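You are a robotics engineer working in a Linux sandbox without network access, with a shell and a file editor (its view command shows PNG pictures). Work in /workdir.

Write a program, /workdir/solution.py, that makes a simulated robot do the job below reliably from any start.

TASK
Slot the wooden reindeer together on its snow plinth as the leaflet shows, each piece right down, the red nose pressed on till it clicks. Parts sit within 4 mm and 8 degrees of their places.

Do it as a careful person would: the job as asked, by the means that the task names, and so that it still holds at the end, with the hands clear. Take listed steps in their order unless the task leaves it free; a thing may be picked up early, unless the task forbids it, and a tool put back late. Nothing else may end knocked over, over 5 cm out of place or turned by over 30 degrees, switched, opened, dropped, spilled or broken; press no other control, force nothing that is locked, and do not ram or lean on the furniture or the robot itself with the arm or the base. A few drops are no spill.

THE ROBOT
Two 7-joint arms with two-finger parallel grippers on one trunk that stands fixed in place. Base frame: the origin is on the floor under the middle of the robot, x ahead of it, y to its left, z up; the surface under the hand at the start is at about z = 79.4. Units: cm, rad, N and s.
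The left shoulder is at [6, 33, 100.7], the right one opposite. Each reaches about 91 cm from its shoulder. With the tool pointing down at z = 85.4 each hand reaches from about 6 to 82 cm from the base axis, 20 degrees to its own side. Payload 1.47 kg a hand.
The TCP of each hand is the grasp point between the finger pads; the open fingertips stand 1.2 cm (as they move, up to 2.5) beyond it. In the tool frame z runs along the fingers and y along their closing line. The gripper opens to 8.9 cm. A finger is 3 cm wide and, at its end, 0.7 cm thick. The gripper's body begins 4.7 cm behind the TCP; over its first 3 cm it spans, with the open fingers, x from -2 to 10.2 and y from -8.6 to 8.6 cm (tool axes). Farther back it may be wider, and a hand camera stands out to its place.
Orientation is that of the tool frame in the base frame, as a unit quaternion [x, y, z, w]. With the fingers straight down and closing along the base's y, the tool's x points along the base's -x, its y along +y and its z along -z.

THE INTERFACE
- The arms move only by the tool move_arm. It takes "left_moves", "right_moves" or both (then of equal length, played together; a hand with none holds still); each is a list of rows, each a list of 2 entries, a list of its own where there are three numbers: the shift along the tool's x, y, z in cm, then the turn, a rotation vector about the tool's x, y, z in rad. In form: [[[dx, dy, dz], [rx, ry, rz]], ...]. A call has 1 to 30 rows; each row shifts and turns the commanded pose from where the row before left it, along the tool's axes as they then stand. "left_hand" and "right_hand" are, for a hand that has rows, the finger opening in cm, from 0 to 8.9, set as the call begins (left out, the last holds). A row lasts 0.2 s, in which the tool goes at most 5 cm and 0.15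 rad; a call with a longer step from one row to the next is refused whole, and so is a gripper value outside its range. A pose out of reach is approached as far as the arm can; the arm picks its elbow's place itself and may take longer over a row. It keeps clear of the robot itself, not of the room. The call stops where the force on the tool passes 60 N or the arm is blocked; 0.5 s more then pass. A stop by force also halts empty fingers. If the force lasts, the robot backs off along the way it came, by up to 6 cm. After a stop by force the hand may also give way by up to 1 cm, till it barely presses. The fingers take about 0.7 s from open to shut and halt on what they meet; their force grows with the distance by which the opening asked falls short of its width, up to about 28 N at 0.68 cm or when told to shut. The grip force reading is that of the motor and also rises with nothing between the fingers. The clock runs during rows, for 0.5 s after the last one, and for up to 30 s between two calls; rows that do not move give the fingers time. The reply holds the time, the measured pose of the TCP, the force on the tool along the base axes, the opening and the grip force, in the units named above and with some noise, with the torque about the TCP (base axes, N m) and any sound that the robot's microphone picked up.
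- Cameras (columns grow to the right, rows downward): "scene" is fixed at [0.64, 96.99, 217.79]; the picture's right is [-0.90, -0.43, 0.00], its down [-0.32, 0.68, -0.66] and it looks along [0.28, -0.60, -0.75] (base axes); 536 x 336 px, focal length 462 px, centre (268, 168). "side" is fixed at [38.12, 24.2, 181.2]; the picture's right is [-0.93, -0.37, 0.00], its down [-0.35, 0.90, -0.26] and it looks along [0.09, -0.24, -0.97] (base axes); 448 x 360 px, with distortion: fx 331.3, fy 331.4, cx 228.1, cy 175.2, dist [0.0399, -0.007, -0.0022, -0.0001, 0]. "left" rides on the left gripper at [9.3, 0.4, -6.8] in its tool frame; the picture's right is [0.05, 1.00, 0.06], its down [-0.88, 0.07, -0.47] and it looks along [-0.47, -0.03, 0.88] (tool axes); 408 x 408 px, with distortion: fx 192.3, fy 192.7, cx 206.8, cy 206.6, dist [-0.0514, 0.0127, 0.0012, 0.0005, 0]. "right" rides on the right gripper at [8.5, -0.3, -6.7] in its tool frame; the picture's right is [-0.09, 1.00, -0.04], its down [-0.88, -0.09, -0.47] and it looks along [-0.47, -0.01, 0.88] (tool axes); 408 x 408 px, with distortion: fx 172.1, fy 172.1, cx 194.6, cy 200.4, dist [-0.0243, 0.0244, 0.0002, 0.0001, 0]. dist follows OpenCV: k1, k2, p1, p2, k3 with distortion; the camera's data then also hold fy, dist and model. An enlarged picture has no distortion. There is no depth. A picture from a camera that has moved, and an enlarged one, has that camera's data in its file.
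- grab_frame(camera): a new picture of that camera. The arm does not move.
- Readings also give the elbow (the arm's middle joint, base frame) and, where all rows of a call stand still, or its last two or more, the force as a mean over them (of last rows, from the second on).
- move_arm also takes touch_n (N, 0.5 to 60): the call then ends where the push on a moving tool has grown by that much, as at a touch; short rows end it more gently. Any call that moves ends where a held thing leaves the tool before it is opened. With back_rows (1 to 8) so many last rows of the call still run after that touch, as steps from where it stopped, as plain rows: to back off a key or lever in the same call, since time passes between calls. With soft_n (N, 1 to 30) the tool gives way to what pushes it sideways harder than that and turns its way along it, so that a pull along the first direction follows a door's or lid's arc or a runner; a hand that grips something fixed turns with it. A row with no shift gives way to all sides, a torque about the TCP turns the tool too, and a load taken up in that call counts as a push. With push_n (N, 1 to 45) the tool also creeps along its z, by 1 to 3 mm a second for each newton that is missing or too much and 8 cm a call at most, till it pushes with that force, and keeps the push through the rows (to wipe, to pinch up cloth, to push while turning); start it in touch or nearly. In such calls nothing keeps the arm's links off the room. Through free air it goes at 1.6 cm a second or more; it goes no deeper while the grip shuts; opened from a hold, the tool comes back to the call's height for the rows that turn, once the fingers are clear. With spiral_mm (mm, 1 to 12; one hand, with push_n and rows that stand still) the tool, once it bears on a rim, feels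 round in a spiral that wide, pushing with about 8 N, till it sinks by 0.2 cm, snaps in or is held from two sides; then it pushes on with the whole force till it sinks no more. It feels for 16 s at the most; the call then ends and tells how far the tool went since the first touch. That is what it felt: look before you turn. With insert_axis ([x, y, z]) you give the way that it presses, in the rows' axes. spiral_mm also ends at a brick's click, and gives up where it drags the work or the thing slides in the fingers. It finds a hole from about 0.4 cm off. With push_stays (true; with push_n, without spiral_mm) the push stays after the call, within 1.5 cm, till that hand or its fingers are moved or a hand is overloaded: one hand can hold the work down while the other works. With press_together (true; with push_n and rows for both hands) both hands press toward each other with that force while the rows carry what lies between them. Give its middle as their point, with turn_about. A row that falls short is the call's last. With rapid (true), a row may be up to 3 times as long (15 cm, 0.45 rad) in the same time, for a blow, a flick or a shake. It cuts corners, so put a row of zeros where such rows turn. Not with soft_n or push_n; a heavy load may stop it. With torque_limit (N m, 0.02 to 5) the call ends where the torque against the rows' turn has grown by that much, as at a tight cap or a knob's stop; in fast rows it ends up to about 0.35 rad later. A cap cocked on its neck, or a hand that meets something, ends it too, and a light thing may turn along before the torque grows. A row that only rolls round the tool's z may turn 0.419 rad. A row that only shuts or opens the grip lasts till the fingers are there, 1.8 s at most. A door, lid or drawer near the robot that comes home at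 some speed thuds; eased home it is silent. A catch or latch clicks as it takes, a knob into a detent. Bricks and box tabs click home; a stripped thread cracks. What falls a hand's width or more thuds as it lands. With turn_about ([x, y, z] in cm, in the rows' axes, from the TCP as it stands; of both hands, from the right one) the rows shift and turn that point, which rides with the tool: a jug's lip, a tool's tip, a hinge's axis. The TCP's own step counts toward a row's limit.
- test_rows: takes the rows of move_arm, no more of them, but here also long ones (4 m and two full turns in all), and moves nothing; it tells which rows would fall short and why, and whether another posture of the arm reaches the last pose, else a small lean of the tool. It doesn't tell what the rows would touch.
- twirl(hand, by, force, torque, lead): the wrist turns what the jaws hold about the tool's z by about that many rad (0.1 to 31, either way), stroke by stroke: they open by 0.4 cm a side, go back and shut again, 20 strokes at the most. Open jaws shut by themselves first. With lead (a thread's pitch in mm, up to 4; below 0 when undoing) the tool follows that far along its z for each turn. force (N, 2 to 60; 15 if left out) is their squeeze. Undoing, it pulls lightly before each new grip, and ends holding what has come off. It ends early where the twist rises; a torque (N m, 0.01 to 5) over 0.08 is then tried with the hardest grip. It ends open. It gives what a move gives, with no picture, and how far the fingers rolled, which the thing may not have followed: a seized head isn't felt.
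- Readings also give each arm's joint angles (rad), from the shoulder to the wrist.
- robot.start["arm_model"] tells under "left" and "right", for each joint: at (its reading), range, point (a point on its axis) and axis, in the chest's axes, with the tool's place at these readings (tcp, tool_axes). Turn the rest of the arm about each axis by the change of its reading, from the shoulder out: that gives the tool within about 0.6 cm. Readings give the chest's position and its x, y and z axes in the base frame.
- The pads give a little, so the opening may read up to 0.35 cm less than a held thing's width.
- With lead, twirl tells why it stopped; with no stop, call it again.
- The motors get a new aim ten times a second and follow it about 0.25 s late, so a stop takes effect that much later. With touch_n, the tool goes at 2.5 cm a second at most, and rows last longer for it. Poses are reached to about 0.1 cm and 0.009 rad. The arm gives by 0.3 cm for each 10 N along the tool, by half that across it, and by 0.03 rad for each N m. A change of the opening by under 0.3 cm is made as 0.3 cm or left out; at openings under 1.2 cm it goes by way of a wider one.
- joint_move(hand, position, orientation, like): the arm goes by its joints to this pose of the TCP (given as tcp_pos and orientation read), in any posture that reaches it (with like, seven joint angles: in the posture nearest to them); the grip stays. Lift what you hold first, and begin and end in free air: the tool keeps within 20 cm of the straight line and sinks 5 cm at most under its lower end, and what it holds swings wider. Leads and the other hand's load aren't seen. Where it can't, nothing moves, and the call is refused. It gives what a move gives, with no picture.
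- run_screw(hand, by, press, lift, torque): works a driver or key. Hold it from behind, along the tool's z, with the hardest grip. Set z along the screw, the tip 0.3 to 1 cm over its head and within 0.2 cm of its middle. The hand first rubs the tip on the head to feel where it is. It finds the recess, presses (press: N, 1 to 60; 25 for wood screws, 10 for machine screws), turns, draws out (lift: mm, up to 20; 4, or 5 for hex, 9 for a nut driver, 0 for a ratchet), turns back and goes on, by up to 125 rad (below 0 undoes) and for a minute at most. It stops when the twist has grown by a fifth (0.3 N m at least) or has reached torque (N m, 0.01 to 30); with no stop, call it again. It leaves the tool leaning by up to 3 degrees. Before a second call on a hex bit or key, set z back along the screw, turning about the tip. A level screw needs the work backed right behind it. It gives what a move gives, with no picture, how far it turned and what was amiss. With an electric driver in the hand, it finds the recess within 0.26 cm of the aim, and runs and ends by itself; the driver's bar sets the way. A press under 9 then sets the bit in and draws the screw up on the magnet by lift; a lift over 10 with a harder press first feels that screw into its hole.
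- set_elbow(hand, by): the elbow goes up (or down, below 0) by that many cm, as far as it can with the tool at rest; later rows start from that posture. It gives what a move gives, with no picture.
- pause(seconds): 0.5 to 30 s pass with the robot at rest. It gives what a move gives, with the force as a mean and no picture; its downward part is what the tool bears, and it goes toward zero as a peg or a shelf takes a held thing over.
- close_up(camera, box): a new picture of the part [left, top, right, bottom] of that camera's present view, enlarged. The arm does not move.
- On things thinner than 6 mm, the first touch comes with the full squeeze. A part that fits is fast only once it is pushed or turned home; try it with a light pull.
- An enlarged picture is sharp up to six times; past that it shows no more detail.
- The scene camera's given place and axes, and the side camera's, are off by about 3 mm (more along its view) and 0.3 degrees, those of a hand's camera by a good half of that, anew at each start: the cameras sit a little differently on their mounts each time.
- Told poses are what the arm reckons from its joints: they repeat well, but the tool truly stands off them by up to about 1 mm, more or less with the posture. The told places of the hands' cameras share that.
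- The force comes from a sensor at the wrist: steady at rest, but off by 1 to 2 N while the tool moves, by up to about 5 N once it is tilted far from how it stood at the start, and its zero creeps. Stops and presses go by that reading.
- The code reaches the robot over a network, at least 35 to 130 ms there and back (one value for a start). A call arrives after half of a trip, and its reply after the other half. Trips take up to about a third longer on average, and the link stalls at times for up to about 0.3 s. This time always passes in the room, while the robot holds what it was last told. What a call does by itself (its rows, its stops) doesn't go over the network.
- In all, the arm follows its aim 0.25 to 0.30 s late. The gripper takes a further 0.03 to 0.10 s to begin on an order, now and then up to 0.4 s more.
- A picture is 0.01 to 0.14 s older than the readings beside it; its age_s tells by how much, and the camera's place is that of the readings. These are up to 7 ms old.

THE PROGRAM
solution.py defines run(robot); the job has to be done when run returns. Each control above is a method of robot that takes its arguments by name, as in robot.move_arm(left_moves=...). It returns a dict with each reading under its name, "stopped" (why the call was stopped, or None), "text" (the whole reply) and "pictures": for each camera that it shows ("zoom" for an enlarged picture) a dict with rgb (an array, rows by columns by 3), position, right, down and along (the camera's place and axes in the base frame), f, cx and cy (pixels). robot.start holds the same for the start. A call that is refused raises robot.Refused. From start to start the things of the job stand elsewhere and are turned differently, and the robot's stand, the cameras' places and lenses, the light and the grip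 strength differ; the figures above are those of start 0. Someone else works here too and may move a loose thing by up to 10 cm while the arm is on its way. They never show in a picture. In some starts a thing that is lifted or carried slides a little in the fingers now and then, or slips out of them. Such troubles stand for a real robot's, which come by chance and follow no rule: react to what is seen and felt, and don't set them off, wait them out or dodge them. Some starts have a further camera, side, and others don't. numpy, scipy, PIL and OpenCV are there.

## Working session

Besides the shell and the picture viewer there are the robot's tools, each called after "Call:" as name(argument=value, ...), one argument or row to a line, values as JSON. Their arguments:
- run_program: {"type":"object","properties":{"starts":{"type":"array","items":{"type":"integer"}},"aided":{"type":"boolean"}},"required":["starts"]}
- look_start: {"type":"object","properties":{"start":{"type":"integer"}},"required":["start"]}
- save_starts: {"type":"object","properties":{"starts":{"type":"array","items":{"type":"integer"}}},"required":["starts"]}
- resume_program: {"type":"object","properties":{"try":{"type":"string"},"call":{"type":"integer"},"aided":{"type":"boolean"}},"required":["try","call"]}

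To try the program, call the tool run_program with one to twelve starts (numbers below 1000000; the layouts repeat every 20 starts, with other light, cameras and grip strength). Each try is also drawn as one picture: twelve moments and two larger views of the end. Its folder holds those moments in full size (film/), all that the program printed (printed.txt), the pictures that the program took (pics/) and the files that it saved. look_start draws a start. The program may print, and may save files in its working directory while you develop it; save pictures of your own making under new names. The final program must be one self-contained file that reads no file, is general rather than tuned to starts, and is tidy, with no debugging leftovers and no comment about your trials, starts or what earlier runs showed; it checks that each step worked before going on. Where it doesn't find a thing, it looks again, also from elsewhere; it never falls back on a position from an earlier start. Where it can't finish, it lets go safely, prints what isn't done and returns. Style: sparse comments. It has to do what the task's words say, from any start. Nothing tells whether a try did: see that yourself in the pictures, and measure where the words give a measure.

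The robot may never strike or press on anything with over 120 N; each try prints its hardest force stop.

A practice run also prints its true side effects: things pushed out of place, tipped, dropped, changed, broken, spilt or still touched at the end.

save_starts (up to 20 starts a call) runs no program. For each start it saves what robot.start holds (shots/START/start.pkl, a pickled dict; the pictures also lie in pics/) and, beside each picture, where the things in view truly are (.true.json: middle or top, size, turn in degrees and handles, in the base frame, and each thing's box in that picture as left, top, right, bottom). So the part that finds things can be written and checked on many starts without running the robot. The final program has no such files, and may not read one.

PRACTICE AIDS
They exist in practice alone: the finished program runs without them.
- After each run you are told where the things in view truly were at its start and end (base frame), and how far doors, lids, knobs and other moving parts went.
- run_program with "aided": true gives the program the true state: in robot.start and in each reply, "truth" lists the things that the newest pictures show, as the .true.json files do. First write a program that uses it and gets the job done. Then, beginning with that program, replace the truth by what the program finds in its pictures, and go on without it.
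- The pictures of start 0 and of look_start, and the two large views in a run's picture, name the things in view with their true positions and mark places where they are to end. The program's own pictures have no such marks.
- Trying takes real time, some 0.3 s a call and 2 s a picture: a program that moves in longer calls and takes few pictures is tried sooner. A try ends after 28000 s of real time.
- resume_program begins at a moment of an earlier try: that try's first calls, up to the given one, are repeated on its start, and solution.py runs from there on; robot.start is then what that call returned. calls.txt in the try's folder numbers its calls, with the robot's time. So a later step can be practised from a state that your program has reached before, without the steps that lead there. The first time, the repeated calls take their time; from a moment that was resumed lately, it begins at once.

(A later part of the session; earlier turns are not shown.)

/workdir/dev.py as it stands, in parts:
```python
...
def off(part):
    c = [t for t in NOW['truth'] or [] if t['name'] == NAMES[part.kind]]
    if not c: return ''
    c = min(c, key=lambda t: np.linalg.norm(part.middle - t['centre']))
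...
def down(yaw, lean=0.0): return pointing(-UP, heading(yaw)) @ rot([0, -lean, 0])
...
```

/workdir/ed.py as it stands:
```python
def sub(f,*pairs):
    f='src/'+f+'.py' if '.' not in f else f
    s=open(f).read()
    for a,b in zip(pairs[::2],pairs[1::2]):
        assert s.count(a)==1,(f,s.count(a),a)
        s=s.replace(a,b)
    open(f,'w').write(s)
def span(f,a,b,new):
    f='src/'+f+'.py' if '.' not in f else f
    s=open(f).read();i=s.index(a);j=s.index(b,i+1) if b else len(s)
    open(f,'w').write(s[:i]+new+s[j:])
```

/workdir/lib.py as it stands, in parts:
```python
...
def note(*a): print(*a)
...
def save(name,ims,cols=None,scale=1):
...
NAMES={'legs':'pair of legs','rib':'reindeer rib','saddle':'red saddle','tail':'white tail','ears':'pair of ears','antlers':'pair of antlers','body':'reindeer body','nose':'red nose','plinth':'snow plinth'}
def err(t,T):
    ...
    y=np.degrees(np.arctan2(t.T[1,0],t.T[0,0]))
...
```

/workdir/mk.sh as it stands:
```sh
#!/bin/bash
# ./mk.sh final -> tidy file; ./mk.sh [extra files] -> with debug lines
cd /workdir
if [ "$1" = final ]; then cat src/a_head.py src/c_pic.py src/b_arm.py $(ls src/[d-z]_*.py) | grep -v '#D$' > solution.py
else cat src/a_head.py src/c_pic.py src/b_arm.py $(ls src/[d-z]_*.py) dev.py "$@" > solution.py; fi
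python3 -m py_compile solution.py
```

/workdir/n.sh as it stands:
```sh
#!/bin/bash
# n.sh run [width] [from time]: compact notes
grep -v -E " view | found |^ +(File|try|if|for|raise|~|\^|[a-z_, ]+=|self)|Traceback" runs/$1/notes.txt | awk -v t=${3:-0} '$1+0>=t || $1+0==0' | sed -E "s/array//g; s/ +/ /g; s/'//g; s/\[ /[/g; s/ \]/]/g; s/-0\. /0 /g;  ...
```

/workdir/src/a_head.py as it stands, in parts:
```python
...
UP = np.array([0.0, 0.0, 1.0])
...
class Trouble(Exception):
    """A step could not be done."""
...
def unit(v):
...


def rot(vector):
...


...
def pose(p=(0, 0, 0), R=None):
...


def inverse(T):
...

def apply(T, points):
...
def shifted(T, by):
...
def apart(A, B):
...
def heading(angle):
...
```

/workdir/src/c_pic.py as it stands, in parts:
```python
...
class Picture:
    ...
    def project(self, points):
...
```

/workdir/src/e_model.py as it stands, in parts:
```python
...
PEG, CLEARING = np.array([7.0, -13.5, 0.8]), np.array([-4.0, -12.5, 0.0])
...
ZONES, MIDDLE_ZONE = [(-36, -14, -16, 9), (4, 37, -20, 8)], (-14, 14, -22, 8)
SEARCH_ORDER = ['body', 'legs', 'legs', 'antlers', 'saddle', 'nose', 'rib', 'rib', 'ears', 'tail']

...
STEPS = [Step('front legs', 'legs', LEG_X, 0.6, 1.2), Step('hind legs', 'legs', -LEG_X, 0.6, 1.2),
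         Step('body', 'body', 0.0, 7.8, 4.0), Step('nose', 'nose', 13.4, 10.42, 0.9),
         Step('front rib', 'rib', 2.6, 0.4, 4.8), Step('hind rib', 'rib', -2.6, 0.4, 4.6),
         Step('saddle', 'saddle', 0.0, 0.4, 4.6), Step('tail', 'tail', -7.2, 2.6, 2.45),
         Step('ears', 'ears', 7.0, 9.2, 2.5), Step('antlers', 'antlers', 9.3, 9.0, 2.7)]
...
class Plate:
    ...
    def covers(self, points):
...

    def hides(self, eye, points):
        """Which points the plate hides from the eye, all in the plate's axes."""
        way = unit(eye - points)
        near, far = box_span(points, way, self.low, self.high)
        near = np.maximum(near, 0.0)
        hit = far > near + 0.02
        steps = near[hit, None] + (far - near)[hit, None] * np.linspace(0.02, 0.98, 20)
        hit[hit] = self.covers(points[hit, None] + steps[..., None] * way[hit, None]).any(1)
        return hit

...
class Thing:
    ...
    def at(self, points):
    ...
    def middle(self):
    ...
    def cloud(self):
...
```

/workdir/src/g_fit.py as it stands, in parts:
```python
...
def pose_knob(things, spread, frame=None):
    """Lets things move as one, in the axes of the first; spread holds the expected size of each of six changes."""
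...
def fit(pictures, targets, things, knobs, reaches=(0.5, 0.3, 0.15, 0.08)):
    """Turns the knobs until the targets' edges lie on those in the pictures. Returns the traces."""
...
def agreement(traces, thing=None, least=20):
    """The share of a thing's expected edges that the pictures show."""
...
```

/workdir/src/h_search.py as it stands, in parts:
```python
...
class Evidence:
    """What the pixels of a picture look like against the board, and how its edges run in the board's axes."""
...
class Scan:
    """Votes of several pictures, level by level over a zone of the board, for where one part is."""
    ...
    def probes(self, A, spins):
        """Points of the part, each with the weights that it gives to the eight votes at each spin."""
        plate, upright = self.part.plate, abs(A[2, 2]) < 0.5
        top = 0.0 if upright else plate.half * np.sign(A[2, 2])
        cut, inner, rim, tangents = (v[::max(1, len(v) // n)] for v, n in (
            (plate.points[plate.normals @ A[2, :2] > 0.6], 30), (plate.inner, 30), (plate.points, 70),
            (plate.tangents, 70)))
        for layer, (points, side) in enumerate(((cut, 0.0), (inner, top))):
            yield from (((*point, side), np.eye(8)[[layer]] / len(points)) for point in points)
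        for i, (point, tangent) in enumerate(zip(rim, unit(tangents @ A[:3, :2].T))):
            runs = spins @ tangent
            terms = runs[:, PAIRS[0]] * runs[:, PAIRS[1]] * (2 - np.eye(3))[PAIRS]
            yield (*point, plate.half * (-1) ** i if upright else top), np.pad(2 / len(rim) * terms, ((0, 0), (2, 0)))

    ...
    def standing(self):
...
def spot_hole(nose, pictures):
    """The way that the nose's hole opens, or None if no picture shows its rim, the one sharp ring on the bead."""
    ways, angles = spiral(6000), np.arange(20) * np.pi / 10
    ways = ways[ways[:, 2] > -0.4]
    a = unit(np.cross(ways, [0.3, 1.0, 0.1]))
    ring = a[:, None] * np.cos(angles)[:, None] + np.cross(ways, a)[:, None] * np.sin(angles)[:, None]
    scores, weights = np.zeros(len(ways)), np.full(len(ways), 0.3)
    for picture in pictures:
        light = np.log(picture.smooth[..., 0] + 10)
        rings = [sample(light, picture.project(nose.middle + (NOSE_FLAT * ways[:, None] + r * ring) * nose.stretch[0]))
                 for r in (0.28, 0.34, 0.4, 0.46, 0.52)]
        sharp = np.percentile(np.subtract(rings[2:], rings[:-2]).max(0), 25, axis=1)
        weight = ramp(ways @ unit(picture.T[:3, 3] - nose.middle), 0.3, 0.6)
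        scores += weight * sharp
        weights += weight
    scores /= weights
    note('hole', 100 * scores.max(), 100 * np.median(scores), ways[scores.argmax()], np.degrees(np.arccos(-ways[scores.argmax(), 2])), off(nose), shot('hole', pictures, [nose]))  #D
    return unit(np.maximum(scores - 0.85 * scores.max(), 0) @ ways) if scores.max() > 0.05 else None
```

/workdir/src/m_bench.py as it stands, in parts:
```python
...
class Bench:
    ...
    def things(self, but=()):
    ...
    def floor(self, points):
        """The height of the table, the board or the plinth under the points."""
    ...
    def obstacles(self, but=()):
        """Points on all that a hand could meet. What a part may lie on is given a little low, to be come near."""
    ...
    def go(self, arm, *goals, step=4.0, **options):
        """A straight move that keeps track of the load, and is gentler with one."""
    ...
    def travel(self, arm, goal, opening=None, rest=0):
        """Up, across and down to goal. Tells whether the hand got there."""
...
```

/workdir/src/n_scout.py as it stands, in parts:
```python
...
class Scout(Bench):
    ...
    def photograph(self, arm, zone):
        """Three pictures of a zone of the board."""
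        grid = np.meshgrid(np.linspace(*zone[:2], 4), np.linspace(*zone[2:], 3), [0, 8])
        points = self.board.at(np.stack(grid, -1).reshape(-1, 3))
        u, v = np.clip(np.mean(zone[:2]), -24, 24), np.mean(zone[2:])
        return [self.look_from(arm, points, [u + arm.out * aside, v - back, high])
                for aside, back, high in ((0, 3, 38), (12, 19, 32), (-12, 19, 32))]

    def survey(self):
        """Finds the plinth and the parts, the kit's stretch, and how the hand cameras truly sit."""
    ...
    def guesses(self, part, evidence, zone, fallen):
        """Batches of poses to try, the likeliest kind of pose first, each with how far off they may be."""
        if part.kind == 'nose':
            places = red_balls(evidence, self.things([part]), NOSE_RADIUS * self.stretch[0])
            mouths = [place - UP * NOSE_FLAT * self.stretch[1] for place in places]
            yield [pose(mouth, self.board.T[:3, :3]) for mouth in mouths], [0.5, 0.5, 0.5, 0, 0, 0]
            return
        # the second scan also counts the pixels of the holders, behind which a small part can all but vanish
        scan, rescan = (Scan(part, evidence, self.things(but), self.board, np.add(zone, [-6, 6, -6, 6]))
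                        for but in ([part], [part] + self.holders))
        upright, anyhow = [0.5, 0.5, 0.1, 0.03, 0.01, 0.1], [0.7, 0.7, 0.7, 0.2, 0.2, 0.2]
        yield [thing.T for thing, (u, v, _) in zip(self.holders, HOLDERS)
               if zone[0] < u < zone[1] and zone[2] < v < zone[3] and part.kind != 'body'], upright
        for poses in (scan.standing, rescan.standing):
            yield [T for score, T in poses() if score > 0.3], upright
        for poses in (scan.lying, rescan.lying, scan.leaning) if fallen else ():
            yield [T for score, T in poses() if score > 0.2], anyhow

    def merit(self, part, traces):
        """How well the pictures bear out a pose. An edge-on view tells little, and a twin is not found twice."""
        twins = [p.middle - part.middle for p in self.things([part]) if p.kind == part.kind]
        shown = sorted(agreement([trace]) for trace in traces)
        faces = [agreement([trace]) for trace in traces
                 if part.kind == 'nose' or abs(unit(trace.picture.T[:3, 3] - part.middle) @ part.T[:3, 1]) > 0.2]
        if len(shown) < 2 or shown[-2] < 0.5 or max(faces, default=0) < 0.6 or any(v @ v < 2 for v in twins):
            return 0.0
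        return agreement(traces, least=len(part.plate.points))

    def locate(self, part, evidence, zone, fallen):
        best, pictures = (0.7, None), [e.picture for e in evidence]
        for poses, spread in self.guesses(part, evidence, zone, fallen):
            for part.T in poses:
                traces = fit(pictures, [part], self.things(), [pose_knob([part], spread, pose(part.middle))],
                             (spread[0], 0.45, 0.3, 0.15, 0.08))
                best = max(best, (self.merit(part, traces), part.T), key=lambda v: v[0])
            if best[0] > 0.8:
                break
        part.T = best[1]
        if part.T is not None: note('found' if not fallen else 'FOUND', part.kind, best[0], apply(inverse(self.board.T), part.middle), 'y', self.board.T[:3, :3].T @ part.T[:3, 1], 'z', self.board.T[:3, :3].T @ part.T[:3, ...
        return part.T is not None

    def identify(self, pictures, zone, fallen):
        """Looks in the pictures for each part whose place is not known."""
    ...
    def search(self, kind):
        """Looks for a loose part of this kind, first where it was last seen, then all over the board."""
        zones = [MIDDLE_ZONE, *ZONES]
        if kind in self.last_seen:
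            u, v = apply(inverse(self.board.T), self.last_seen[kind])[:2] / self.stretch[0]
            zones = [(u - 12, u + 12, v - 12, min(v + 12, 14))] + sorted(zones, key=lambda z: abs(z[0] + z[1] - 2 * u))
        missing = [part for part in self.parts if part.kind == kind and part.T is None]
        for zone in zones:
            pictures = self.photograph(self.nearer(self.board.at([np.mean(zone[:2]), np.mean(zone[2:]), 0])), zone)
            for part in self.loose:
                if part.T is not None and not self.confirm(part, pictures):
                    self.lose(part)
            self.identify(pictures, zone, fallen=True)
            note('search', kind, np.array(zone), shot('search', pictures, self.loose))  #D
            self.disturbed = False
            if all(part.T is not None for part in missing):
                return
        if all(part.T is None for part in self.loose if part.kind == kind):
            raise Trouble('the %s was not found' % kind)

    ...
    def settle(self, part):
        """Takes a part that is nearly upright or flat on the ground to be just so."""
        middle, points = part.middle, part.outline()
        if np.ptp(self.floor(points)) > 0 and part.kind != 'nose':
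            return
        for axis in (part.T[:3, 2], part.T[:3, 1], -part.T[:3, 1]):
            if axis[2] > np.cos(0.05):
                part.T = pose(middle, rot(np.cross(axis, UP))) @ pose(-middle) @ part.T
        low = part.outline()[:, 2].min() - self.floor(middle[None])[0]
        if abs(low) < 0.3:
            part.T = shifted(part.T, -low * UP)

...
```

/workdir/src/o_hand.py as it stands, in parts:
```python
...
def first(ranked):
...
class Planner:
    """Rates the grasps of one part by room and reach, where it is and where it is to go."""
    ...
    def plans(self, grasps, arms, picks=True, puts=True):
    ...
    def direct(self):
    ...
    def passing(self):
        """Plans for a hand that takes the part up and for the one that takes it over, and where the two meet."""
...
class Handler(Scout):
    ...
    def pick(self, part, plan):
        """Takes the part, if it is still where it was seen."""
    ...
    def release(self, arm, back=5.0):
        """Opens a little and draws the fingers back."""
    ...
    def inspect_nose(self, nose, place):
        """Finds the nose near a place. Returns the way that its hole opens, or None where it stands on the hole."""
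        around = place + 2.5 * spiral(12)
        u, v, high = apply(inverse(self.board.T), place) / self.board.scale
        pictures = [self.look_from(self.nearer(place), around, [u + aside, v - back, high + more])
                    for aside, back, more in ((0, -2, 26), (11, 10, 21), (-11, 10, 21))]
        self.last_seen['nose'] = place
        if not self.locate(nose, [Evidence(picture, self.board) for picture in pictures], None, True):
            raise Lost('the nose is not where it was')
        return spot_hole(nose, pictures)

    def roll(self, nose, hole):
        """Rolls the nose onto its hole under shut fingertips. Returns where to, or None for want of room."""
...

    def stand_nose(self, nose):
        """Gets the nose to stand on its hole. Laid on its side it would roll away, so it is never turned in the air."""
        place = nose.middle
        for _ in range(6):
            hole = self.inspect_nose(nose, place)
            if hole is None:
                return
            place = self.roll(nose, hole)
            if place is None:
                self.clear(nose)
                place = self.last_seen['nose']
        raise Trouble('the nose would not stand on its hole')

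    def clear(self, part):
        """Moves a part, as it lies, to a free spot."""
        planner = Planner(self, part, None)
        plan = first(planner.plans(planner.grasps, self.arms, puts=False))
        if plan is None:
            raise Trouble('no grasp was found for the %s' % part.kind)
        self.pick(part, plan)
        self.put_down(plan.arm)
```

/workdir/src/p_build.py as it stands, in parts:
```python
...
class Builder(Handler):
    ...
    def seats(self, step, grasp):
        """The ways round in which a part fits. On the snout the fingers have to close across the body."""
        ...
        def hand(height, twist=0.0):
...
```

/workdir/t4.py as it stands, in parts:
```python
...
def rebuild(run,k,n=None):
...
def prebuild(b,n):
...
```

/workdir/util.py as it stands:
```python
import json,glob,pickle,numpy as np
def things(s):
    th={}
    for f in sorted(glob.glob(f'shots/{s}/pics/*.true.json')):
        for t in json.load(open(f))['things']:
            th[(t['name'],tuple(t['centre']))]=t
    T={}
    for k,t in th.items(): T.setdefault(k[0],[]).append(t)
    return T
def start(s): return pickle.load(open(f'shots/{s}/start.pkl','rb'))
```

```bash
cd /workdir && cat > t9.py <<'EOF'
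from t4 import *
import lib
L=[]
lib.note=lambda *a:L.append(a)
for run in sorted(glob.glob('runs/030_*')+glob.glob('runs/034_start[01]')+glob.glob('runs/034_start?[24]')):
    run=run[5:];n=int(run.split('start')[1])
    b,pics=rebuild(run,0,n%20);L.clear();t=time.time()
    for p in b.parts: p.T=None
    b.identify(pics[-6:-3],ZONES[0],False);b.identify(pics[-3:],ZONES[1],False)
    T=things(n%20)
    print(n,round(time.time()-t),'missing',[p.kind for p in b.parts if p.T is None],[round(float(l[2]),2) for l in L if l[0]=='found'],max(float(np.abs(err(p,T)[0][:2]).max()) for p in b.parts if p.T is not None and p.kind!='nose' and NAMES[p.kind] in T))
EOF
python3 t9.py
```

```text
100 19 missing [] [0.95, 0.92, 0.87, 0.9, 0.94, 0.93, 0.9, 0.95, 0.88, 0.92] 0.08
101 20 missing [] [0.96, 0.95, 0.86, 0.91, 0.89, 0.92, 0.86, 0.97, 0.85, 0.91] 0.12
102 20 missing [] [0.94, 0.89, 0.84, 0.9, 0.89, 0.92, 0.9, 1.0, 0.93, 0.93] 0.09
103 19 missing [] [0.93, 0.9, 0.86, 0.93, 0.88, 0.94, 0.91, 1.0, 0.89, 0.94] 0.07
104 19 missing [] [0.95, 0.94, 0.9, 0.94, 0.89, 0.91, 0.88, 0.99, 0.89, 0.92] 0.09
105 21 missing [] [0.92, 0.89, 0.85, 0.9, 0.86, 0.93, 0.91, 1.0, 0.88, 0.92] 0.11
106 19 missing ['tail'] [0.92, 0.91, 0.85, 0.89, 0.88, 0.92, 0.93, 0.99, 0.86] 0.12
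107 19 missing ['tail'] [0.94, 0.93, 0.88, 0.92, 0.91, 0.91, 0.91, 1.0, 0.92] 0.05
108 21 missing [] [0.95, 0.94, 0.9, 0.92, 0.9, 0.71, 0.91, 0.88, 0.97, 0.91] 47.97
109 22 missing [] [0.95, 0.92, 0.85, 0.91, 0.92, 0.95, 0.9, 0.94, 0.89, 0.91] 0.12
110 19 missing [] [0.96, 0.92, 0.88, 0.93, 0.9, 0.93, 0.93, 1.0, 0.89, 0.96] 0.12
111 22 missing [] [0.95, 0.9, 0.79, 0.86, 0.91, 0.92, 0.87, 1.0, 0.89, 0.94] 0.1
0 23 missing [] [0.95, 0.94, 0.85, 0.92, 0.94, 0.95, 0.9, 0.99, 0.79, 0.93] 0.09
1 23 missing [] [0.94, 0.93, 0.84, 0.9, 0.89, 0.94, 0.92, 0.97, 0.88, 0.93] 0.13
12 27 missing [] [0.89, 0.89, 0.85, 0.9, 0.89, 0.93, 0.91, 0.99, 0.85, 0.87] 0.14
14 23 missing [] [0.96, 0.93, 0.89, 0.93, 0.92, 0.94, 0.9, 0.9, 0.96, 0.95] 0.11
34 22 missing [] [0.96, 0.91, 0.85, 0.91, 0.89, 0.94, 0.89, 1.0, 0.93, 0.92] 0.09
```

```bash
cd /workdir && cat > t6.py <<'EOF'
from t4 import *
import lib
L=[]
lib.note=lambda *a:L.append(a)
rng=np.random.default_rng(int(sys.argv[2]) if len(sys.argv)>2 else 0)
b,pics=rebuild(sys.argv[1],0)
for p in b.parts: p.T=None
b.identify(pics[-6:-3],ZONES[0],False);b.identify(pics[-3:],ZONES[1],False)
for i,step in enumerate(STEPS):
    prebuild(b,i)
    if i in(0,3,5): continue
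    part=next(p for p in b.loose if p.kind==step.kind);home=apply(inverse(b.board.T),part.middle)
    for k in range(3):
        while True:
            s=rng.random();at=home*s+rng.normal(size=3)*5;at[2]=.3*b.stretch[0]
            part.T=b.board.T@pose(at,rot(UP*rng.random()*6.3)@rot([np.pi/2*rng.choice([-1,1]),0,0]))@pose([0,0,-part.plate.high[1]/2])
            o=b.obstacles([part]);o=o[o[:,2]>b.level+.1]
            if np.ptp(b.floor(part.cloud()))==0 and b.floor(part.cloud())[0]==b.level and cdist(part.cloud()[:,:2],o[o[:,2]<b.level+3,:2]).min()>.3: break
        t=time.time();pl=Planner(b,part,lambda g:b.seats(step,g));d=pl.direct();L.clear();p=pl.passing()
        print(step.kind,at[:2].round(),len(pl.grasps),d is not None,round(time.time()-t,1),np.round(L[-1][1:],2) if L else None,p and (p[0].arm.side,round(p[0].grasp.width,1),round((part.T@p[0].grasp.hand)[2,2],2),p[1].grasp.hand[:3,2],round(p[2][2,3]-b.level)),flush=True)
EOF
timeout 560 python3 t6.py 034_start100
```

```text
legs [-16. -13.] 1744 False 0.9 [2.05 2.  ] ('left', np.float64(6.5), np.float64(-1.0), array([ 0.,  0., -1.]), 7)
legs [-21.  -9.] 1744 False 13.0 [3.08 2.  ] ('left', np.float64(6.4), np.float64(-1.0), array([ 0.,  0., -1.]), 8)
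legs [ -7. -13.] 1744 False 1.0 [2.49 1.  ] ('right', np.float64(6.5), np.float64(-1.0), array([ 0.,  0., -1.]), 6)
body [11. -3.] 1476 False 12.1 [3.49 4.  ] ('right', np.float64(6.4), np.float64(-0.73), array([ 0.247,  0.   , -0.969]), 10)
body [25. -2.] 1476 False 11.9 [3.57 4.  ] ('right', np.float64(6.1), np.float64(-0.9), array([ 0.247,  0.   , -0.969]), 17)
body [14. -5.] 1476 False 3.2 [3.19 2.  ] ('right', np.float64(4.9), np.float64(-1.0), array([ 0.,  0., -1.]), 14)
rib [-20. -12.] 1464 False 11.2 [3.09 3.  ] ('left', np.float64(6.1), np.float64(-1.0), array([-0.247,  0.   , -0.969]), 13)
rib [-20.   0.] 1464 False 13.1 [3.76 1.  ] ('left', np.float64(5.5), np.float64(-1.0), array([-0.247,  0.   , -0.969]), 8)
rib [-9. -9.] 1464 False 8.6 [3.27 2.  ] ('left', np.float64(5.6), np.float64(-1.0), array([ 0.247,  0.   , -0.969]), 13)
saddle [-18. -14.] 1534 False 3.2 [2.39 2.  ] ('left', np.float64(6.9), np.float64(-1.0), array([ 0.,  0., -1.]), 13)
saddle [-18. -11.] 1534 False 3.4 [2.39 2.  ] ('left', np.float64(6.9), np.float64(-1.0), array([ 0.,  0., -1.]), 13)
saddle [  1. -10.] 1534 False 3.5 [2.7 1. ] ('right', np.float64(6.9), np.float64(-1.0), array([ 0.,  0., -1.]), 7)
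tail [  3. -11.] 664 False 6.2 [3.4 1. ] ('right', np.float64(2.8), np.float64(-1.0), array([ 0.,  0., -1.]), 13)
tail [ 14. -11.] 664 False 2.1 [3.04 1.  ] ('right', np.float64(2.8), np.float64(-1.0), array([ 0.,  0., -1.]), 13)
tail [ 20. -10.] 664 False 6.4 [3.45 2.  ] ('right', np.float64(4.8), np.float64(-1.0), array([ 0.,  0., -1.]), 7)
ears [14. -3.] 670 False 44.8 [inf  0.] None
ears [21. -8.] 670 False 11.9 [3.86 2.  ] ('right', np.float64(1.5), np.float64(-0.73), array([-0.247,  0.   , -0.969]), 8)
ears [ -5. -13.] 670 False 1.2 [2.8 1. ] ('left', np.float64(6.6), np.float64(-1.0), array([ 0.,  0., -1.]), 8)
antlers [17. -6.] 1888 False 9.2 [3.88 4.  ] ('right', np.float64(6.8), np.float64(-0.73), array([-0.717,  0.   , -0.697]), 17)
antlers [18. -4.] 1888 False 14.2 [4.17 3.  ] ('right', np.float64(3.2), np.float64(-0.73), array([-0.717,  0.   , -0.697]), 21)
antlers [14. -4.] 1888 False 12.7 [4.07 5.  ] ('left', np.float64(7.6), np.float64(-0.9), array([ 0.,  0., -1.]), 17)
```

```bash
cd /workdir && cat > t10.py <<'EOF'
from t4 import *
import lib
lib.note=lambda *a:0
ims=[]
for run,kind in (('030_start106','tail'),('030_start107','tail'),('030_start108','rib')):
    n=int(run.split('start')[1]);b,pics=rebuild(run,0,n%20);z=int(kind=='tail');pics=pics[-6:][3*z:3*z+3]
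    for p in b.parts:
        if p.kind==kind: p.T=None;part=p
    for t in things(n%20)[NAMES[kind]]:
        part.T=pose([*t['centre'][:2],b.level],rot(UP*np.radians(t['yaw'])));T0=part.T
        tr=fit(pics,[part],b.things(),[pose_knob([part],[0.5, 0.5, 0.1, 0.03, 0.01, 0.1],pose(part.middle))],(.5,.45,.3,.15,.08))
        print(n,apply(inverse(b.board.T),part.middle),b.merit(part,tr),[(x.count,round(float(agreement([x])),2),round(float(unit(x.picture.T[:3,3]-part.middle)@part.T[:3,1]),2)) for x in tr],len(part.plate.points))
        ev=[Evidence(p,b.board) for p in pics];part.T=None
        for but in ([part],[part]+b.holders):
            print('   ',[(round(float(s),2),round(float(apart(T,T0)[0]),1),int(np.degrees(np.arcsin(abs(T[:3,0]@T0[:3,1]))))) for s,T in Scan(part,ev,b.things(but),b.board,np.add(ZONES[z],[-6,6,-6,6])).standing()])
    ims+=[p.rgb for p in pics]
save('v/a.png',ims,3,.8)
EOF
python3 t10.py
```

```text
106 [ 16.981 -14.626   2.598] 0.8962655601659751 [(62, 0.97, -0.18), (84, 0.92, 0.25), (95, 0.83, 0.32)] 104
    [(0.19, 18.6, 6), (0.19, 17.1, 6), (0.19, 15.4, 6), (0.17, 13.8, 11), (0.16, 13.9, 6)]
    [(0.24, 11.2, 16), (0.22, 11.0, 3), (0.21, 0.1, 6), (0.21, 10.9, 36), (0.2, 2.0, 21)]
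107 [ 13.678 -12.608   2.688] 0.9057377049180327 [(65, 0.94, -0.06), (82, 0.91, 0.27), (97, 0.88, 0.46)] 104
    [(0.26, 21.5, 20), (0.25, 19.2, 20), (0.24, 0.2, 0), (0.23, 15.8, 20), (0.23, 22.9, 20)]
    [(0.26, 21.5, 20), (0.25, 19.2, 20), (0.24, 0.2, 0), (0.23, 15.8, 20), (0.23, 22.9, 20)]
108 [-31.899  -6.627   2.917] 0.9080118694362018 [(64, 0.81, 0.03), (145, 0.94, 0.48), (128, 0.91, 0.47)] 145
    [(1.14, 12.8, 5), (0.82, 12.3, 14), (0.81, 0.2, 5), (0.76, 13.7, 25), (0.63, 0.5, 14)]
    [(1.65, 12.8, 5), (1.18, 12.3, 14), (1.13, 13.3, 25), (0.93, 0.2, 5), (0.83, 11.3, 10)]
108 [-19.229  -4.04    2.96 ] 0.9166666666666666 [(77, 0.88, 0.08), (103, 0.93, 0.54), (120, 0.93, 0.49)] 145
    [(1.14, 0.2, 0), (0.82, 0.6, 19), (0.81, 13.2, 0), (0.76, 0.9, 20), (0.63, 13.1, 19)]
    [(1.65, 0.2, 0), (1.18, 0.6, 19), (1.13, 0.4, 20), (0.93, 13.2, 0), (0.83, 1.6, 5)]
```

```bash
cd /workdir && cat > t10.py <<'EOF'
from t4 import *
import lib
lib.note=lambda *a:0
ims=[]
for run in ('030_start106','030_start107'):
    n=int(run.split('start')[1]);b,pics=rebuild(run,0,n%20);pics=pics[-3:]
    t=things(n%20)['white tail'][0]
    for p in pics:
        e=Evidence(p,b.board);c=p.project(np.array(t['centre'])).astype(int)
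        for im in (p.rgb,(np.dstack([e.wood,e.dark,e.light])*255).astype(np.uint8)):
            ims.append(cv2.resize(im[c[1]-40:c[1]+40,c[0]-40:c[0]+40],None,fx=2.5,fy=2.5))
save('v/a.png',ims,6)
EOF
python3 t10.py
```

```text
(no output)
```

View /workdir/v/a.png

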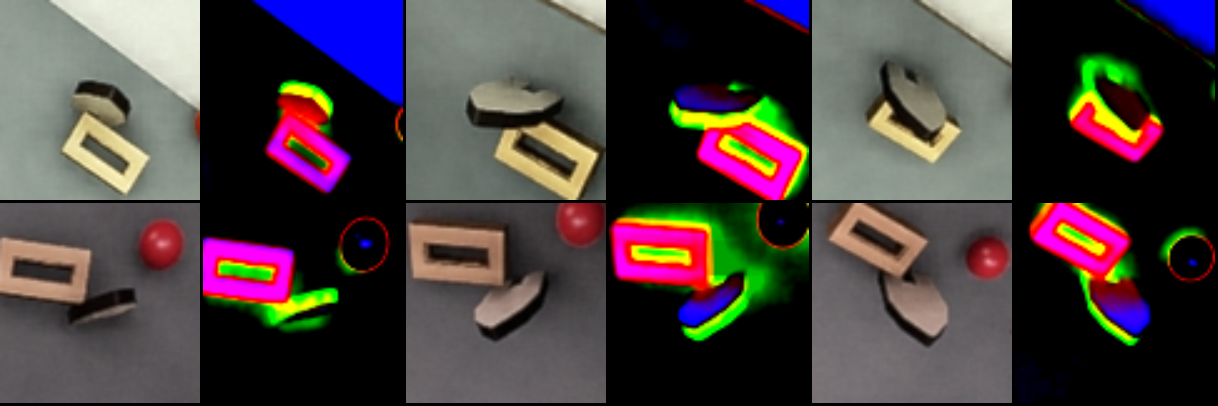

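```bash
cd /workdir && sed -i 's/plate.normals @ A\[2, :2\] > 0.6\]/plate.normals @ A[2, :2] > 0.45]/' src/h_search.py && cat > t10.py <<'EOF'
from t4 import *
import lib
b,pics=rebuild('030_start108',0,8)
for p in b.parts: p.T=None
b.identify(pics[-6:-3],ZONES[0],False);b.identify(pics[-3:],ZONES[1],False)
EOF
python3 t10.py | cut -c1-120
```

```text
found legs 0.9534246575342465 [-19.223   5.596   6.03 ] y [-0.811  0.586  0.   ] z [0.001 0.001 1.   ] 
found legs 0.9414316702819957 [-33.295   6.076   6.011] y [-0.927 -0.375  0.   ] z [ 0. -0.  1.] 
found saddle 0.9029126213592233 [-25.333 -13.674   3.245] y [-0.001  1.     0.   ] z [ 0. -0.  1.] 
found rib 0.9220338983050848 [-19.229  -4.04    2.957] y [ 0.002  1.    -0.001] z [-0.001  0.001  1.   ] 
found rib 0.9043478260869565 [-31.907  -6.626   2.919] y [-0.09   0.996 -0.005] z [-0.004  0.005  1.   ] 
found body 0.9130434782608695 [25.683  5.571  5.963] y [-0.005  1.     0.002] z [ 0.004 -0.002  1.   ] 
found antlers 0.8829536527886881 [25.339 -5.085  4.926] y [-0.002  1.    -0.004] z [0.002 0.004 1.   ] 
found nose 0.9652777777777778 [  3.134 -17.663   0.827] y [-0.  1.  0.] z [0. 0. 1.] 
found ears 0.9079754601226994 [ 33.093 -16.51    1.785] y [0. 1. 0.] z [-0.001 -0.     1.   ] 
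found tail 0.9195402298850575 [ 17.233 -14.675   2.859] y [0.    1.    0.001] z [ 0.004 -0.001  1.   ] 
```

```bash
cd /workdir && cat > t9.py <<'EOF'
from t4 import *
import lib
L=[]
lib.note=lambda *a:L.append(a)
m0=Scout.merit
def merit(s,part,tr):
    m=m0(s,part,tr)
    if m>.6 and NAMES[part.kind] in T and np.abs(err(part,T)[0][:2]).max()>1 and part.kind!='nose': F.append((part.kind,round(float(m),2),apply(inverse(s.board.T),part.middle).round(1)))
    return m
Scout.merit=merit
for run in sorted(glob.glob('runs/030_*')+glob.glob('runs/034_start[01]')+glob.glob('runs/034_start?[24]'))[int(sys.argv[1])::2]:
    run=run[5:];n=int(run.split('start')[1]);F=[]
    b,pics=rebuild(run,0,n%20);L.clear();t=time.time();T=things(n%20)
    for p in b.parts: p.T=None
    b.identify(pics[-6:-3],ZONES[0],False);b.identify(pics[-3:],ZONES[1],False)
    print(n,round(time.time()-t),'missing',[p.kind for p in b.parts if p.T is None],min(round(float(l[2]),2) for l in L if l[0]=='found'),max(float(np.abs(err(p,T)[0][:2]).max()) for p in b.parts if p.T is not None and p.kind!='nose' and NAMES[p.kind] in T),F)
EOF
export OMP_NUM_THREADS=1 OPENBLAS_NUM_THREADS=1; python3 t9.py 0 > v/o1.txt & python3 t9.py 1 > v/o2.txt; wait; cat v/o1.txt v/o2.txt
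```

```text
100 21 missing [] 0.87 0.08 [('rib', 0.67, array([-26.7, -14. ,   2.9])), ('rib', 0.67, array([-26.7, -14. ,   2.9]))]
102 23 missing [] 0.84 0.09 []
104 20 missing [] 0.88 0.09 [('rib', 0.65, array([-23.9, -12.6,   2.9])), ('rib', 0.65, array([-23.9, -12.6,   2.9]))]
106 21 missing [] 0.85 0.12 [('rib', 0.61, array([-23.2, -12.2,   2.8])), ('rib', 0.61, array([-23.2, -12.2,   2.8]))]
108 23 missing [] 0.88 0.1 [('rib', 0.68, array([-25.8, -13.5,   3.1])), ('rib', 0.68, array([-25.8, -13.5,   3.1])), ('tail', 0.69, array([-30.8,  -6.3,   2.8])), ('tail', 0.66, array([-30.8,  -6.3,   2.8]))]
110 23 missing [] 0.88 0.12 [('rib', 0.65, array([-24. , -12.7,   2.9])), ('rib', 0.65, array([-24. , -12.7,   2.9]))]
0 23 missing [] 0.79 0.09 [('rib', 0.66, array([-26.8, -14. ,   2.9])), ('rib', 0.66, array([-26.8, -14. ,   2.9]))]
12 26 missing [] 0.85 0.14 []
34 22 missing [] 0.85 0.09 [('rib', 0.64, array([-26. , -13.7,   2.9])), ('rib', 0.64, array([-26. , -13.7,   2.9]))]
101 24 missing [] 0.85 0.12 [('rib', 0.64, array([-24.8, -13. ,   2.8])), ('rib', 0.64, array([-24.8, -13. ,   2.8]))]
103 21 missing [] 0.86 0.07 [('rib', 0.66, array([-24. , -12.7,   2.8])), ('rib', 0.66, array([-24. , -12.7,   2.8]))]
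105 21 missing [] 0.85 0.11 [('rib', 0.66, array([-24.4, -12.8,   3. ])), ('rib', 0.66, array([-24.4, -12.8,   3. ]))]
107 22 missing [] 0.88 0.05 []
109 24 missing [] 0.85 0.12 [('tail', 0.62, array([-31.4,  -6.7,   2.9]))]
111 26 missing [] 0.79 0.1 []
1 24 missing [] 0.84 0.13 [('rib', 0.63, array([-24.7, -13. ,   2.8])), ('rib', 0.63, array([-24.7, -13. ,   2.8]))]
14 22 missing [] 0.89 0.11 [('rib', 0.67, array([-25.9, -13.6,   3. ])), ('rib', 0.67, array([-25.9, -13.6,   3. ]))]
```

```bash
cd /workdir && cat > e1.py <<'EOF'
from ed import *
sub('src/e_model.py','''    def hides(self, eye, points):
        back = inverse(self.A)
''','''    def overlap(self, other):
        """The share of this plate that lies within another."""
        points = apply(inverse(other.A) @ self.A, np.pad(self.plate.inner, ((0, 0), (0, 1))))
        return np.mean(other.plate.covers(points) & (np.abs(points[:, 2]) < other.plate.half))

    def hides(self, eye, points):
        back = inverse(self.A)
''')
span('src/n_scout.py','    def merit(','    def locate(','''    def merit(self, part, traces):
        """How well the pictures bear out a pose. Edges seen end-on, or those of another part, prove nothing."""
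        shown = sorted(agreement([trace]) for trace in traces)
        if len(shown) < 2 or shown[-2] < 0.5:
            return 0.0
        if part.kind != 'nose':
            faces = [t for t in traces if abs(unit(t.picture.T[:3, 3] - part.middle) @ part.T[:3, 1]) > 0.2]
            others = [p for p in self.things([part, self.plinth, *self.holders]) if p.kind != 'nose']
            if all(agreement([t]) < 0.6 for t in faces) or any(part.overlap(other) > 0.25 for other in others):
                return 0.0
        return agreement(traces, least=len(part.plate.points))

''')
sub('src/n_scout.py','''key=lambda v: v[0])
            if best[0] > 0.8:
''','''key=lambda v: v[0])
                if best[0] > 0.88:
                    break
            if best[0] > 0.78:
''')
EOF
python3 e1.py; ./mk.sh; python3 t10.py | wc -l; cat > x2.py <<'EOF'

def _run(robot):
    b = Builder(robot)
    b.survey()
    nose = next(p for p in b.parts if p.kind == 'nose')
    b.stand_nose(nose)
    note('DONE', off(nose))
    # lay it on its side to get further cases
    for k in range(3):
        b.settle(nose)
        pl = Planner(b, nose, None)
        gs = [g for g in pl.grasps if abs(g.hand[2, 2] + np.cos(0.9)) < .01]
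        plan = first(pl.plans(gs, b.arms, puts=False))
        b.pick(nose, plan)
        arm = plan.arm
        T = pose(b.board.at(CLEARING + [3 * k - 3, 0, 5]), down(np.pi + arm.out * (k - 0.5)))
        b.travel(arm, T)
        b.go(arm, shifted(T, -3 * UP), step=.2, touch_n=2)
        b.release(arm)
        b.stand_nose(nose)
        note('DONE', off(nose))
EOF
./mk.sh x2.py
```

```text
10
```

Call:
run_program(
  starts=[14,34,74,1],
  aided=true,
)

```text
start 14: the program ran to its end; ended at 307 s after 202 calls; force stops 0; side effects: none; picture: runs/035_start14/film.png
truly, at the start (base frame, cm): pair of legs middle [72.4, 28.9, 87.2], turned 15.0 degrees; pair of legs middle [70.5, 17.1, 87.2], turned -171.0 degrees; reindeer rib middle [62.7, 31.5, 84.2], turned 83.0 degrees; reindeer rib middle [61.3, 19.4, 84.2], turned 83.0 degrees; red saddle middle [52.4, 26.6, 84.5], turned 83.0 degrees; white tail middle [46.4, -15.9, 84.1], turned 83.0 degrees; pair of ears middle [47.7, -29.6, 83.1], turned 77.0 degrees; pair of antlers middle [55.1, -25.1, 86.1], turned 83.0 degrees; reindeer body middle [65.7, -26.7, 87.1], turned -97.0 degrees; red nose middle [41.4, -10.9, 81.4], turned 165.0 degrees; reindeer board middle [58.5, -0.9, 81.6], turned -97.0 degrees; snow plinth middle [63.2, -0.4, 82.3], turned -97.0 degrees
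truly, at the end (base frame, cm): pair of legs middle [72.4, 28.9, 87.2], turned 15.0 degrees; pair of legs middle [70.5, 17.1, 87.2], turned -171.0 degrees; reindeer rib middle [62.7, 31.5, 84.2], turned 83.0 degrees; reindeer rib middle [61.3, 19.4, 84.2], turned 83.0 degrees; red saddle middle [52.4, 26.6, 84.5], turned 83.0 degrees; white tail middle [46.4, -15.9, 84.1], turned 83.0 degrees; pair of ears middle [47.7, -29.6, 83.1], turned 77.0 degrees; pair of antlers middle [55.1, -25.1, 86.1], turned 83.0 degrees; reindeer body middle [65.7, -26.7, 87.1], turned -97.0 degrees; red nose middle [50.3, 2.9, 82.3], turned 147.0 degrees; reindeer board middle [58.5, -0.9, 81.6], turned -97.0 degrees; snow plinth middle [63.2, -0.4, 82.3], turned -97.0 degrees; reindeer leaflet middle [92.4, -1.2, 94.3], turned -113.0 degrees

start 34: the program ran to its end; ended at 198 s after 118 calls; force stops 0; side effects: none; picture: runs/035_start34/film.png
truly, at the start (base frame, cm): pair of legs middle [72.4, 28.9, 87.2], turned 15.0 degrees; pair of legs middle [70.5, 17.1, 87.2], turned -171.0 degrees; reindeer rib middle [62.7, 31.5, 84.2], turned 83.0 degrees; reindeer rib middle [61.3, 19.4, 84.2], turned 83.0 degrees; red saddle middle [52.4, 26.6, 84.5], turned 83.0 degrees; white tail middle [46.4, -15.9, 84.1], turned 83.0 degrees; pair of ears middle [47.7, -29.6, 83.1], turned 77.0 degrees; pair of antlers middle [55.1, -25.1, 86.1], turned 83.0 degrees; reindeer body middle [65.7, -26.7, 87.1], turned -97.0 degrees; red nose middle [38.7, -11.0, 81.4], turned -86.0 degrees; reindeer board middle [58.5, -0.9, 81.6], turned -97.0 degrees; snow plinth middle [63.2, -0.4, 82.3], turned -97.0 degrees
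truly, at the end (base frame, cm): pair of legs middle [72.4, 28.9, 87.2], turned 15.0 degrees; pair of legs middle [70.5, 17.1, 87.2], turned -171.0 degrees; reindeer rib middle [62.7, 31.5, 84.2], turned 83.0 degrees; reindeer rib middle [61.3, 19.4, 84.2], turned 83.0 degrees; red saddle middle [52.4, 26.6, 84.5], turned 83.0 degrees; white tail middle [46.4, -15.9, 84.1], turned 83.0 degrees; pair of ears middle [47.7, -29.6, 83.1], turned 77.0 degrees; pair of antlers middle [55.1, -25.1, 86.1], turned 83.0 degrees; reindeer body middle [65.7, -26.7, 87.1], turned -97.0 degrees; red nose middle [81.8, 2.9, 82.0], turned 32.0 degrees; reindeer board middle [58.5, -0.9, 81.6], turned -97.0 degrees; snow plinth middle [63.2, -0.4, 82.3], turned -97.0 degrees; reindeer leaflet middle [92.4, -1.2, 94.3], turned -113.0 degrees
<run_path>.Lost: the nose slipped out of the fingers

start 74: the program ran to its end; ended at 209 s after 133 calls; force stops 0; side effects: none; picture: runs/035_start74/film.png
truly, at the start (base frame, cm): pair of legs middle [72.4, 28.9, 87.2], turned 15.0 degrees; pair of legs middle [70.5, 17.2, 87.2], turned -171.0 degrees; reindeer rib middle [62.7, 31.6, 84.2], turned 83.0 degrees; reindeer rib middle [61.3, 19.4, 84.2], turned 83.0 degrees; red saddle middle [52.4, 26.6, 84.5], turned 83.0 degrees; white tail middle [46.4, -15.9, 84.1], turned 83.0 degrees; pair of ears middle [47.7, -29.6, 83.1], turned 77.0 degrees; pair of antlers middle [55.1, -25.1, 86.1], turned 83.0 degrees; reindeer body middle [65.8, -26.7, 87.1], turned -97.0 degrees; red nose middle [41.5, -10.1, 81.4], turned -64.0 degrees; reindeer board middle [58.5, -0.8, 81.6], turned -97.0 degrees; snow plinth middle [63.2, -0.3, 82.3], turned -97.0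 degrees
truly, at the end (base frame, cm): pair of legs middle [72.4, 28.9, 87.2], turned 15.0 degrees; pair of legs middle [70.5, 17.2, 87.2], turned -171.0 degrees; reindeer rib middle [62.7, 31.6, 84.2], turned 83.0 degrees; reindeer rib middle [61.3, 19.4, 84.2], turned 83.0 degrees; red saddle middle [52.4, 26.6, 84.5], turned 83.0 degrees; white tail middle [46.4, -15.9, 84.1], turned 83.0 degrees; pair of ears middle [47.7, -29.6, 83.1], turned 77.0 degrees; pair of antlers middle [55.1, -25.1, 86.1], turned 83.0 degrees; reindeer body middle [65.8, -26.7, 87.1], turned -97.0 degrees; red nose middle [50.6, 2.8, 82.3], turned 117.0 degrees; reindeer board middle [58.5, -0.8, 81.6], turned -97.0 degrees; snow plinth middle [63.2, -0.3, 82.3], turned -97.0 degrees; reindeer leaflet middle [92.4, -1.2, 94.3], turned -113.0 degrees

start 1: the program ran to its end; ended at 206 s after 129 calls; force stops 0; side effects: none; picture: runs/035_start1/film.png
truly, at the start (base frame, cm): pair of legs middle [68.8, 27.5, 78.1], turned 6.0 degrees; pair of legs middle [65.3, 14.4, 78.1], turned 20.0 degrees; reindeer rib middle [57.5, 29.1, 75.3], turned 68.0 degrees; reindeer rib middle [56.3, 16.7, 75.3], turned 76.0 degrees; red saddle middle [48.8, 24.6, 75.6], turned 76.0 degrees; white tail middle [37.8, -14.8, 75.2], turned 76.0 degrees; pair of ears middle [36.3, -27.3, 74.3], turned 82.0 degrees; pair of antlers middle [46.8, -24.3, 77.1], turned 77.0 degrees; reindeer body middle [54.7, -27.4, 78.1], turned -104.0 degrees; red nose middle [41.3, -4.1, 73.5], turned -19.0 degrees; reindeer leaflet middle [82.1, -14.4, 84.7], turned -121.0 degrees; snow plinth middle [55.6, -2.2, 73.5], turned -104.0 degrees; reindeer board middle [51.1, -2.1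, 72.9], turned -104.0 degrees; brass candle cup middle [55.6, -53.4, 74.2], turned -157.0 degrees; beeswax candle middle [66.6, -59.5, 77.1], turned -157.0 degrees; brass candle cup middle [59.3, -61.8, 74.2], turned -91.0 degrees
truly, at the end (base frame, cm): pair of legs middle [68.8, 27.5, 78.1], turned 6.0 degrees; pair of legs middle [65.3, 14.4, 78.1], turned 20.0 degrees; reindeer rib middle [57.5, 29.1, 75.3], turned 68.0 degrees; reindeer rib middle [56.3, 16.7, 75.3], turned 76.0 degrees; red saddle middle [48.8, 24.6, 75.6], turned 76.0 degrees; white tail middle [37.8, -14.8, 75.2], turned 76.0 degrees; pair of ears middle [36.3, -27.3, 74.3], turned 82.0 degrees; pair of antlers middle [46.8, -24.3, 77.1], turned 77.0 degrees; reindeer body middle [54.7, -27.4, 78.1], turned -104.0 degrees; red nose middle [44.0, 2.3, 73.6], turned -80.0 degrees; reindeer board middle [51.1, -2.1, 72.9], turned -104.0 degrees; snow plinth middle [55.6, -2.2, 73.5], turned -104.0 degrees; brass candle cup middle [55.6, -53.4, 74.2], turned -157.0 degrees; brass candle cup middle [59.3, -61.8, 74.2], turned -91.0 degrees; beeswax candle middle [66.6, -59.5, 77.1], turned -157.0 degrees; brass candle cup middle [48.9, -70.4, 74.2], turned -131.0 degrees
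```

```bash
cd /workdir && ./n.sh 035_start14 150 67 | grep -v -E "confirm|crowded|FOUND" | head -36; for s in 34 74 1; do echo; ./n.sh 035_start$s 150 67 | grep -E "hole|roll|LOST|thud|grip"|head -14; done
```

```text
 99.4 hole 22.12 -2.57 [-.61 .55 .57] 124.59 true [.01 .04 .23] 122 #1
 99.4 roll None None
 99.4 pick nose right ball .54 tip [0 -.9 .23] [1. 0 .] [. 0 -1.] z [. 0 -1.]
 113.6 grip 1.95 2.04 [-.3 -.3 .2] [. .04 -.03]
 115.0 put down nose [. -. 1.] [. . -1.]
 123.1 ! right move_arm [-.2 -.1 .3] row 13 right hand: touch
 152.4 hole 15.75 -4.79 [-.63 .51 .59] 125.88 true [-.03 -.01 .16] 122 #3
 152.4 roll left [49.53 6.35 82.46]
 162.3 ! left move_arm [.1 -.1 .7] row 14 left hand: touch
 166.3 rolled [.1 -.01 -.18] [.05 .02 -.3] [.1 1.2 2.8] true [1.57 -1.41 .16] 6
 180.8 hole .0 -4.44 [-.89 -.22 -.4] 66.44 true [-.03 -.03 .05] 0 #4
 180.8 DONE true [-.03 -.03 .05] 0
 180.8 pick nose left ball 1.62 tip [.99 0 1.14] [. -1. .] [.78 0 -.62] z [-.09 -.78 -.62]
 191.6 grip 2.0 2.04 [.4 -1.3 -.2] [.05 .1 .02]
 202.5 ! left move_arm [.3 -.2 .3] row 12 left hand: touch
 213.0 hole .0 -5.04 [-.89 -.22 -.4] 66.44 true [.06 -.09 .09] 73 #6
 213.0 DONE true [.06 -.09 .09] 73
 213.0 pick nose left ball 1.62 tip [.86 -.5 1.14] [-.5 -.87 .] [.68 -.39 -.62] z [-.47 -.63 -.62]
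 223.0 grip 1.93 2.04 [.6 -1.1 .6] [-.01 -.03 -.02]
 232.5 ! left move_arm [.2 .1 .6] row 13 left hand: touch
 244.6 hole 7.88 -4.38 [.63 -.45 .63] 128.93 true [.03 -.14 .19] 122 #8
 244.6 roll left [52.97 4.75 82.49]
 256.5 ! left move_arm [-.1 -.1 .4] row 13 left hand: touch
 260.5 rolled [. .02 -.23] [.1 .1 -.38] [.1 .4 4.] true [-1.67 1.06 .19] 1
 274.2 hole .0 -5.35 [-.89 -.22 -.4] 66.44 true [.03 -.07 .06] 0 #9
 274.2 DONE true [.03 -.07 .06] 0
 274.2 pick nose left ball 1.62 tip [.99 0 1.14] [. -1. .] [.78 0 -.62] z [-.09 -.78 -.62]
 285.2 grip 2.0 2.04 [.5 -.8 .7] [.04 .06 .01]
 294.9 ! left move_arm [.1 -.1 .3] row 12 left hand: touch
 307.4 hole .0 -4.97 [-.89 -.22 -.4] 66.44 true [.05 -.06 .15] 66 #11
 307.4 DONE true [.05 -.06 .15] 66

 99.5 hole 49.88 -.82 [0 .05 1.] 177.04 true [.  -.06 .02] 180 #1
 99.5 roll None None
 111.0 grip 2.02 2.05 [.3 -.1 .1] [-.02 .09 .07]
 150.5 hole 26.02 -4.81 [.2 -.51 .83] 146.45 true [-.05 -.07 -.] 146 #3
 150.5 roll left [51.79 2.81 82.3]
 166.4 rolled [.05 .06 -.08] [.09 .01 -.2] [.3 -1.2 2.7] true [-1.05 2.13 -.] 1
 180.4 hole .0 -5.44 [-.89 -.22 -.4] 66.44 true [-.07 -.02 -.06] 0 #4
 190.8 grip 2.02 2.05 [-.2 .5 -.2] [0 .03 .03]
 197.5 ! left move_arm [-.1 .2 -.1] heard: thud | row 18 left hand: the held thing left the tool; the commanded pose is now the measured one
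 197.5 LOST nose slipped out of the fingers [-6.69 -12.03 6.21]

 96.1 hole 4.01 -2.46 [-.74 .68 -.01] 89.28 true [.05 -.02 -.04] 5 #1
 111.8 grip 1.99 2.04 [-1.2 .7 -.1] [-.06 .06 .03]
 144.0 hole .27 -5.83 [.64 .72 .25] 104.52 true [.09 .03 .02] 66 #3
 154.8 grip 1.97 2.04 [.4 -.8 .5] [.02 .06 .09]
 175.6 hole .0 -5.69 [-.89 -.22 -.4] 66.44 true [.09 -.06 .08] 103 #5
 185.9 grip 1.87 2.04 [.2 -1.1 .4] [.04 0 .02]
 208.5 hole .0 -5.73 [-.89 -.22 -.4] 66.44 true [.13 -.05 .05] 103 #7

 95.5 hole .0 -5.14 [-.89 -.22 -.4] 66.44 true [-.09 .14 -.17] 0 #1
 108.0 grip 1.93 1.95 [-1.9 -.3 4.2] [-.05 .03 .15]
 137.1 hole 3.69 -5.25 [.49 .82 .28] 106.03 true [.05 .09 -.19] 45 #3
 149.2 grip 1.84 1.95 [.3 .1 1.1] [-.01 -.01 .15]
 171.7 hole .17 -5.33 [.7 .67 .26] 105.2 true [.05 .04 -.14] 84 #5
 184.2 grip 1.84 1.95 [1.4 -.2 1.] [.13 .06 .14]
 206.3 hole .57 -4.67 [.77 .06 .63] 129.33 true [.08 .12 -.21] 103 #7
```

```bash
cd /workdir && cat > e1.py <<'EOF'
from ed import *
span('src/o_hand.py','    def stand_nose(','    def clear(','''    def stand_nose(self, nose):
        """Gets the nose to stand on its hole. One that has fallen is first rolled about until the hole shows."""
        place = nose.middle
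        set_up = 'nose' not in self.last_seen and self.floor(place) == self.level
        for turn in range(8):
            hole = self.inspect_nose(nose, place)
            if hole is None and set_up:
                return
            place = self.roll(nose, 0.8 * heading(1.7 * turn) + 0.6 * UP if hole is None else hole)
            set_up = hole is not None and place is not None
            if place is None:
                self.clear(nose)
                place = self.last_seen['nose']
        raise Trouble('the nose would not stand on its hole')

''')
sub('src/o_hand.py',"Returns the way that its hole opens, or None where it stands on the hole.","Returns the way that its hole opens, or None where that is out of sight.")
sub('src/h_search.py',"ways = ways[ways[:, 2] > -0.4]","ways = ways[ways[:, 2] > 0.1]","scores.max() > 0.05 else","scores.max() > 0.06 else")
sub('src/n_scout.py',"for place in places]\n","for place in places if place[2] < self.level + 4]\n","self.floor(middle[None])[0]","self.floor(middle)",
'''        zones = [MIDDLE_ZONE, *ZONES]
''','''        zones = [MIDDLE_ZONE, *ZONES]
''','''        for zone in zones:
''','''        for zone in zones + OUTER_ZONES:
''','''u, v = np.clip(np.mean(zone[:2]), -24, 24), np.mean(zone[2:])''','''u, v = np.clip(np.mean(zone[:2]), -26, 26), np.clip(np.mean(zone[2:]), -14, 4)''')
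sub('src/e_model.py',"SEARCH_ORDER =","OUTER_ZONES = [(4, 37, 2, 22), (-36, 4, 2, 22), (30, 50, -24, 12), (-52, -30, -24, 12)]\nSEARCH_ORDER =")
EOF
python3 e1.py; ./mk.sh
```

```text
(no output)
```

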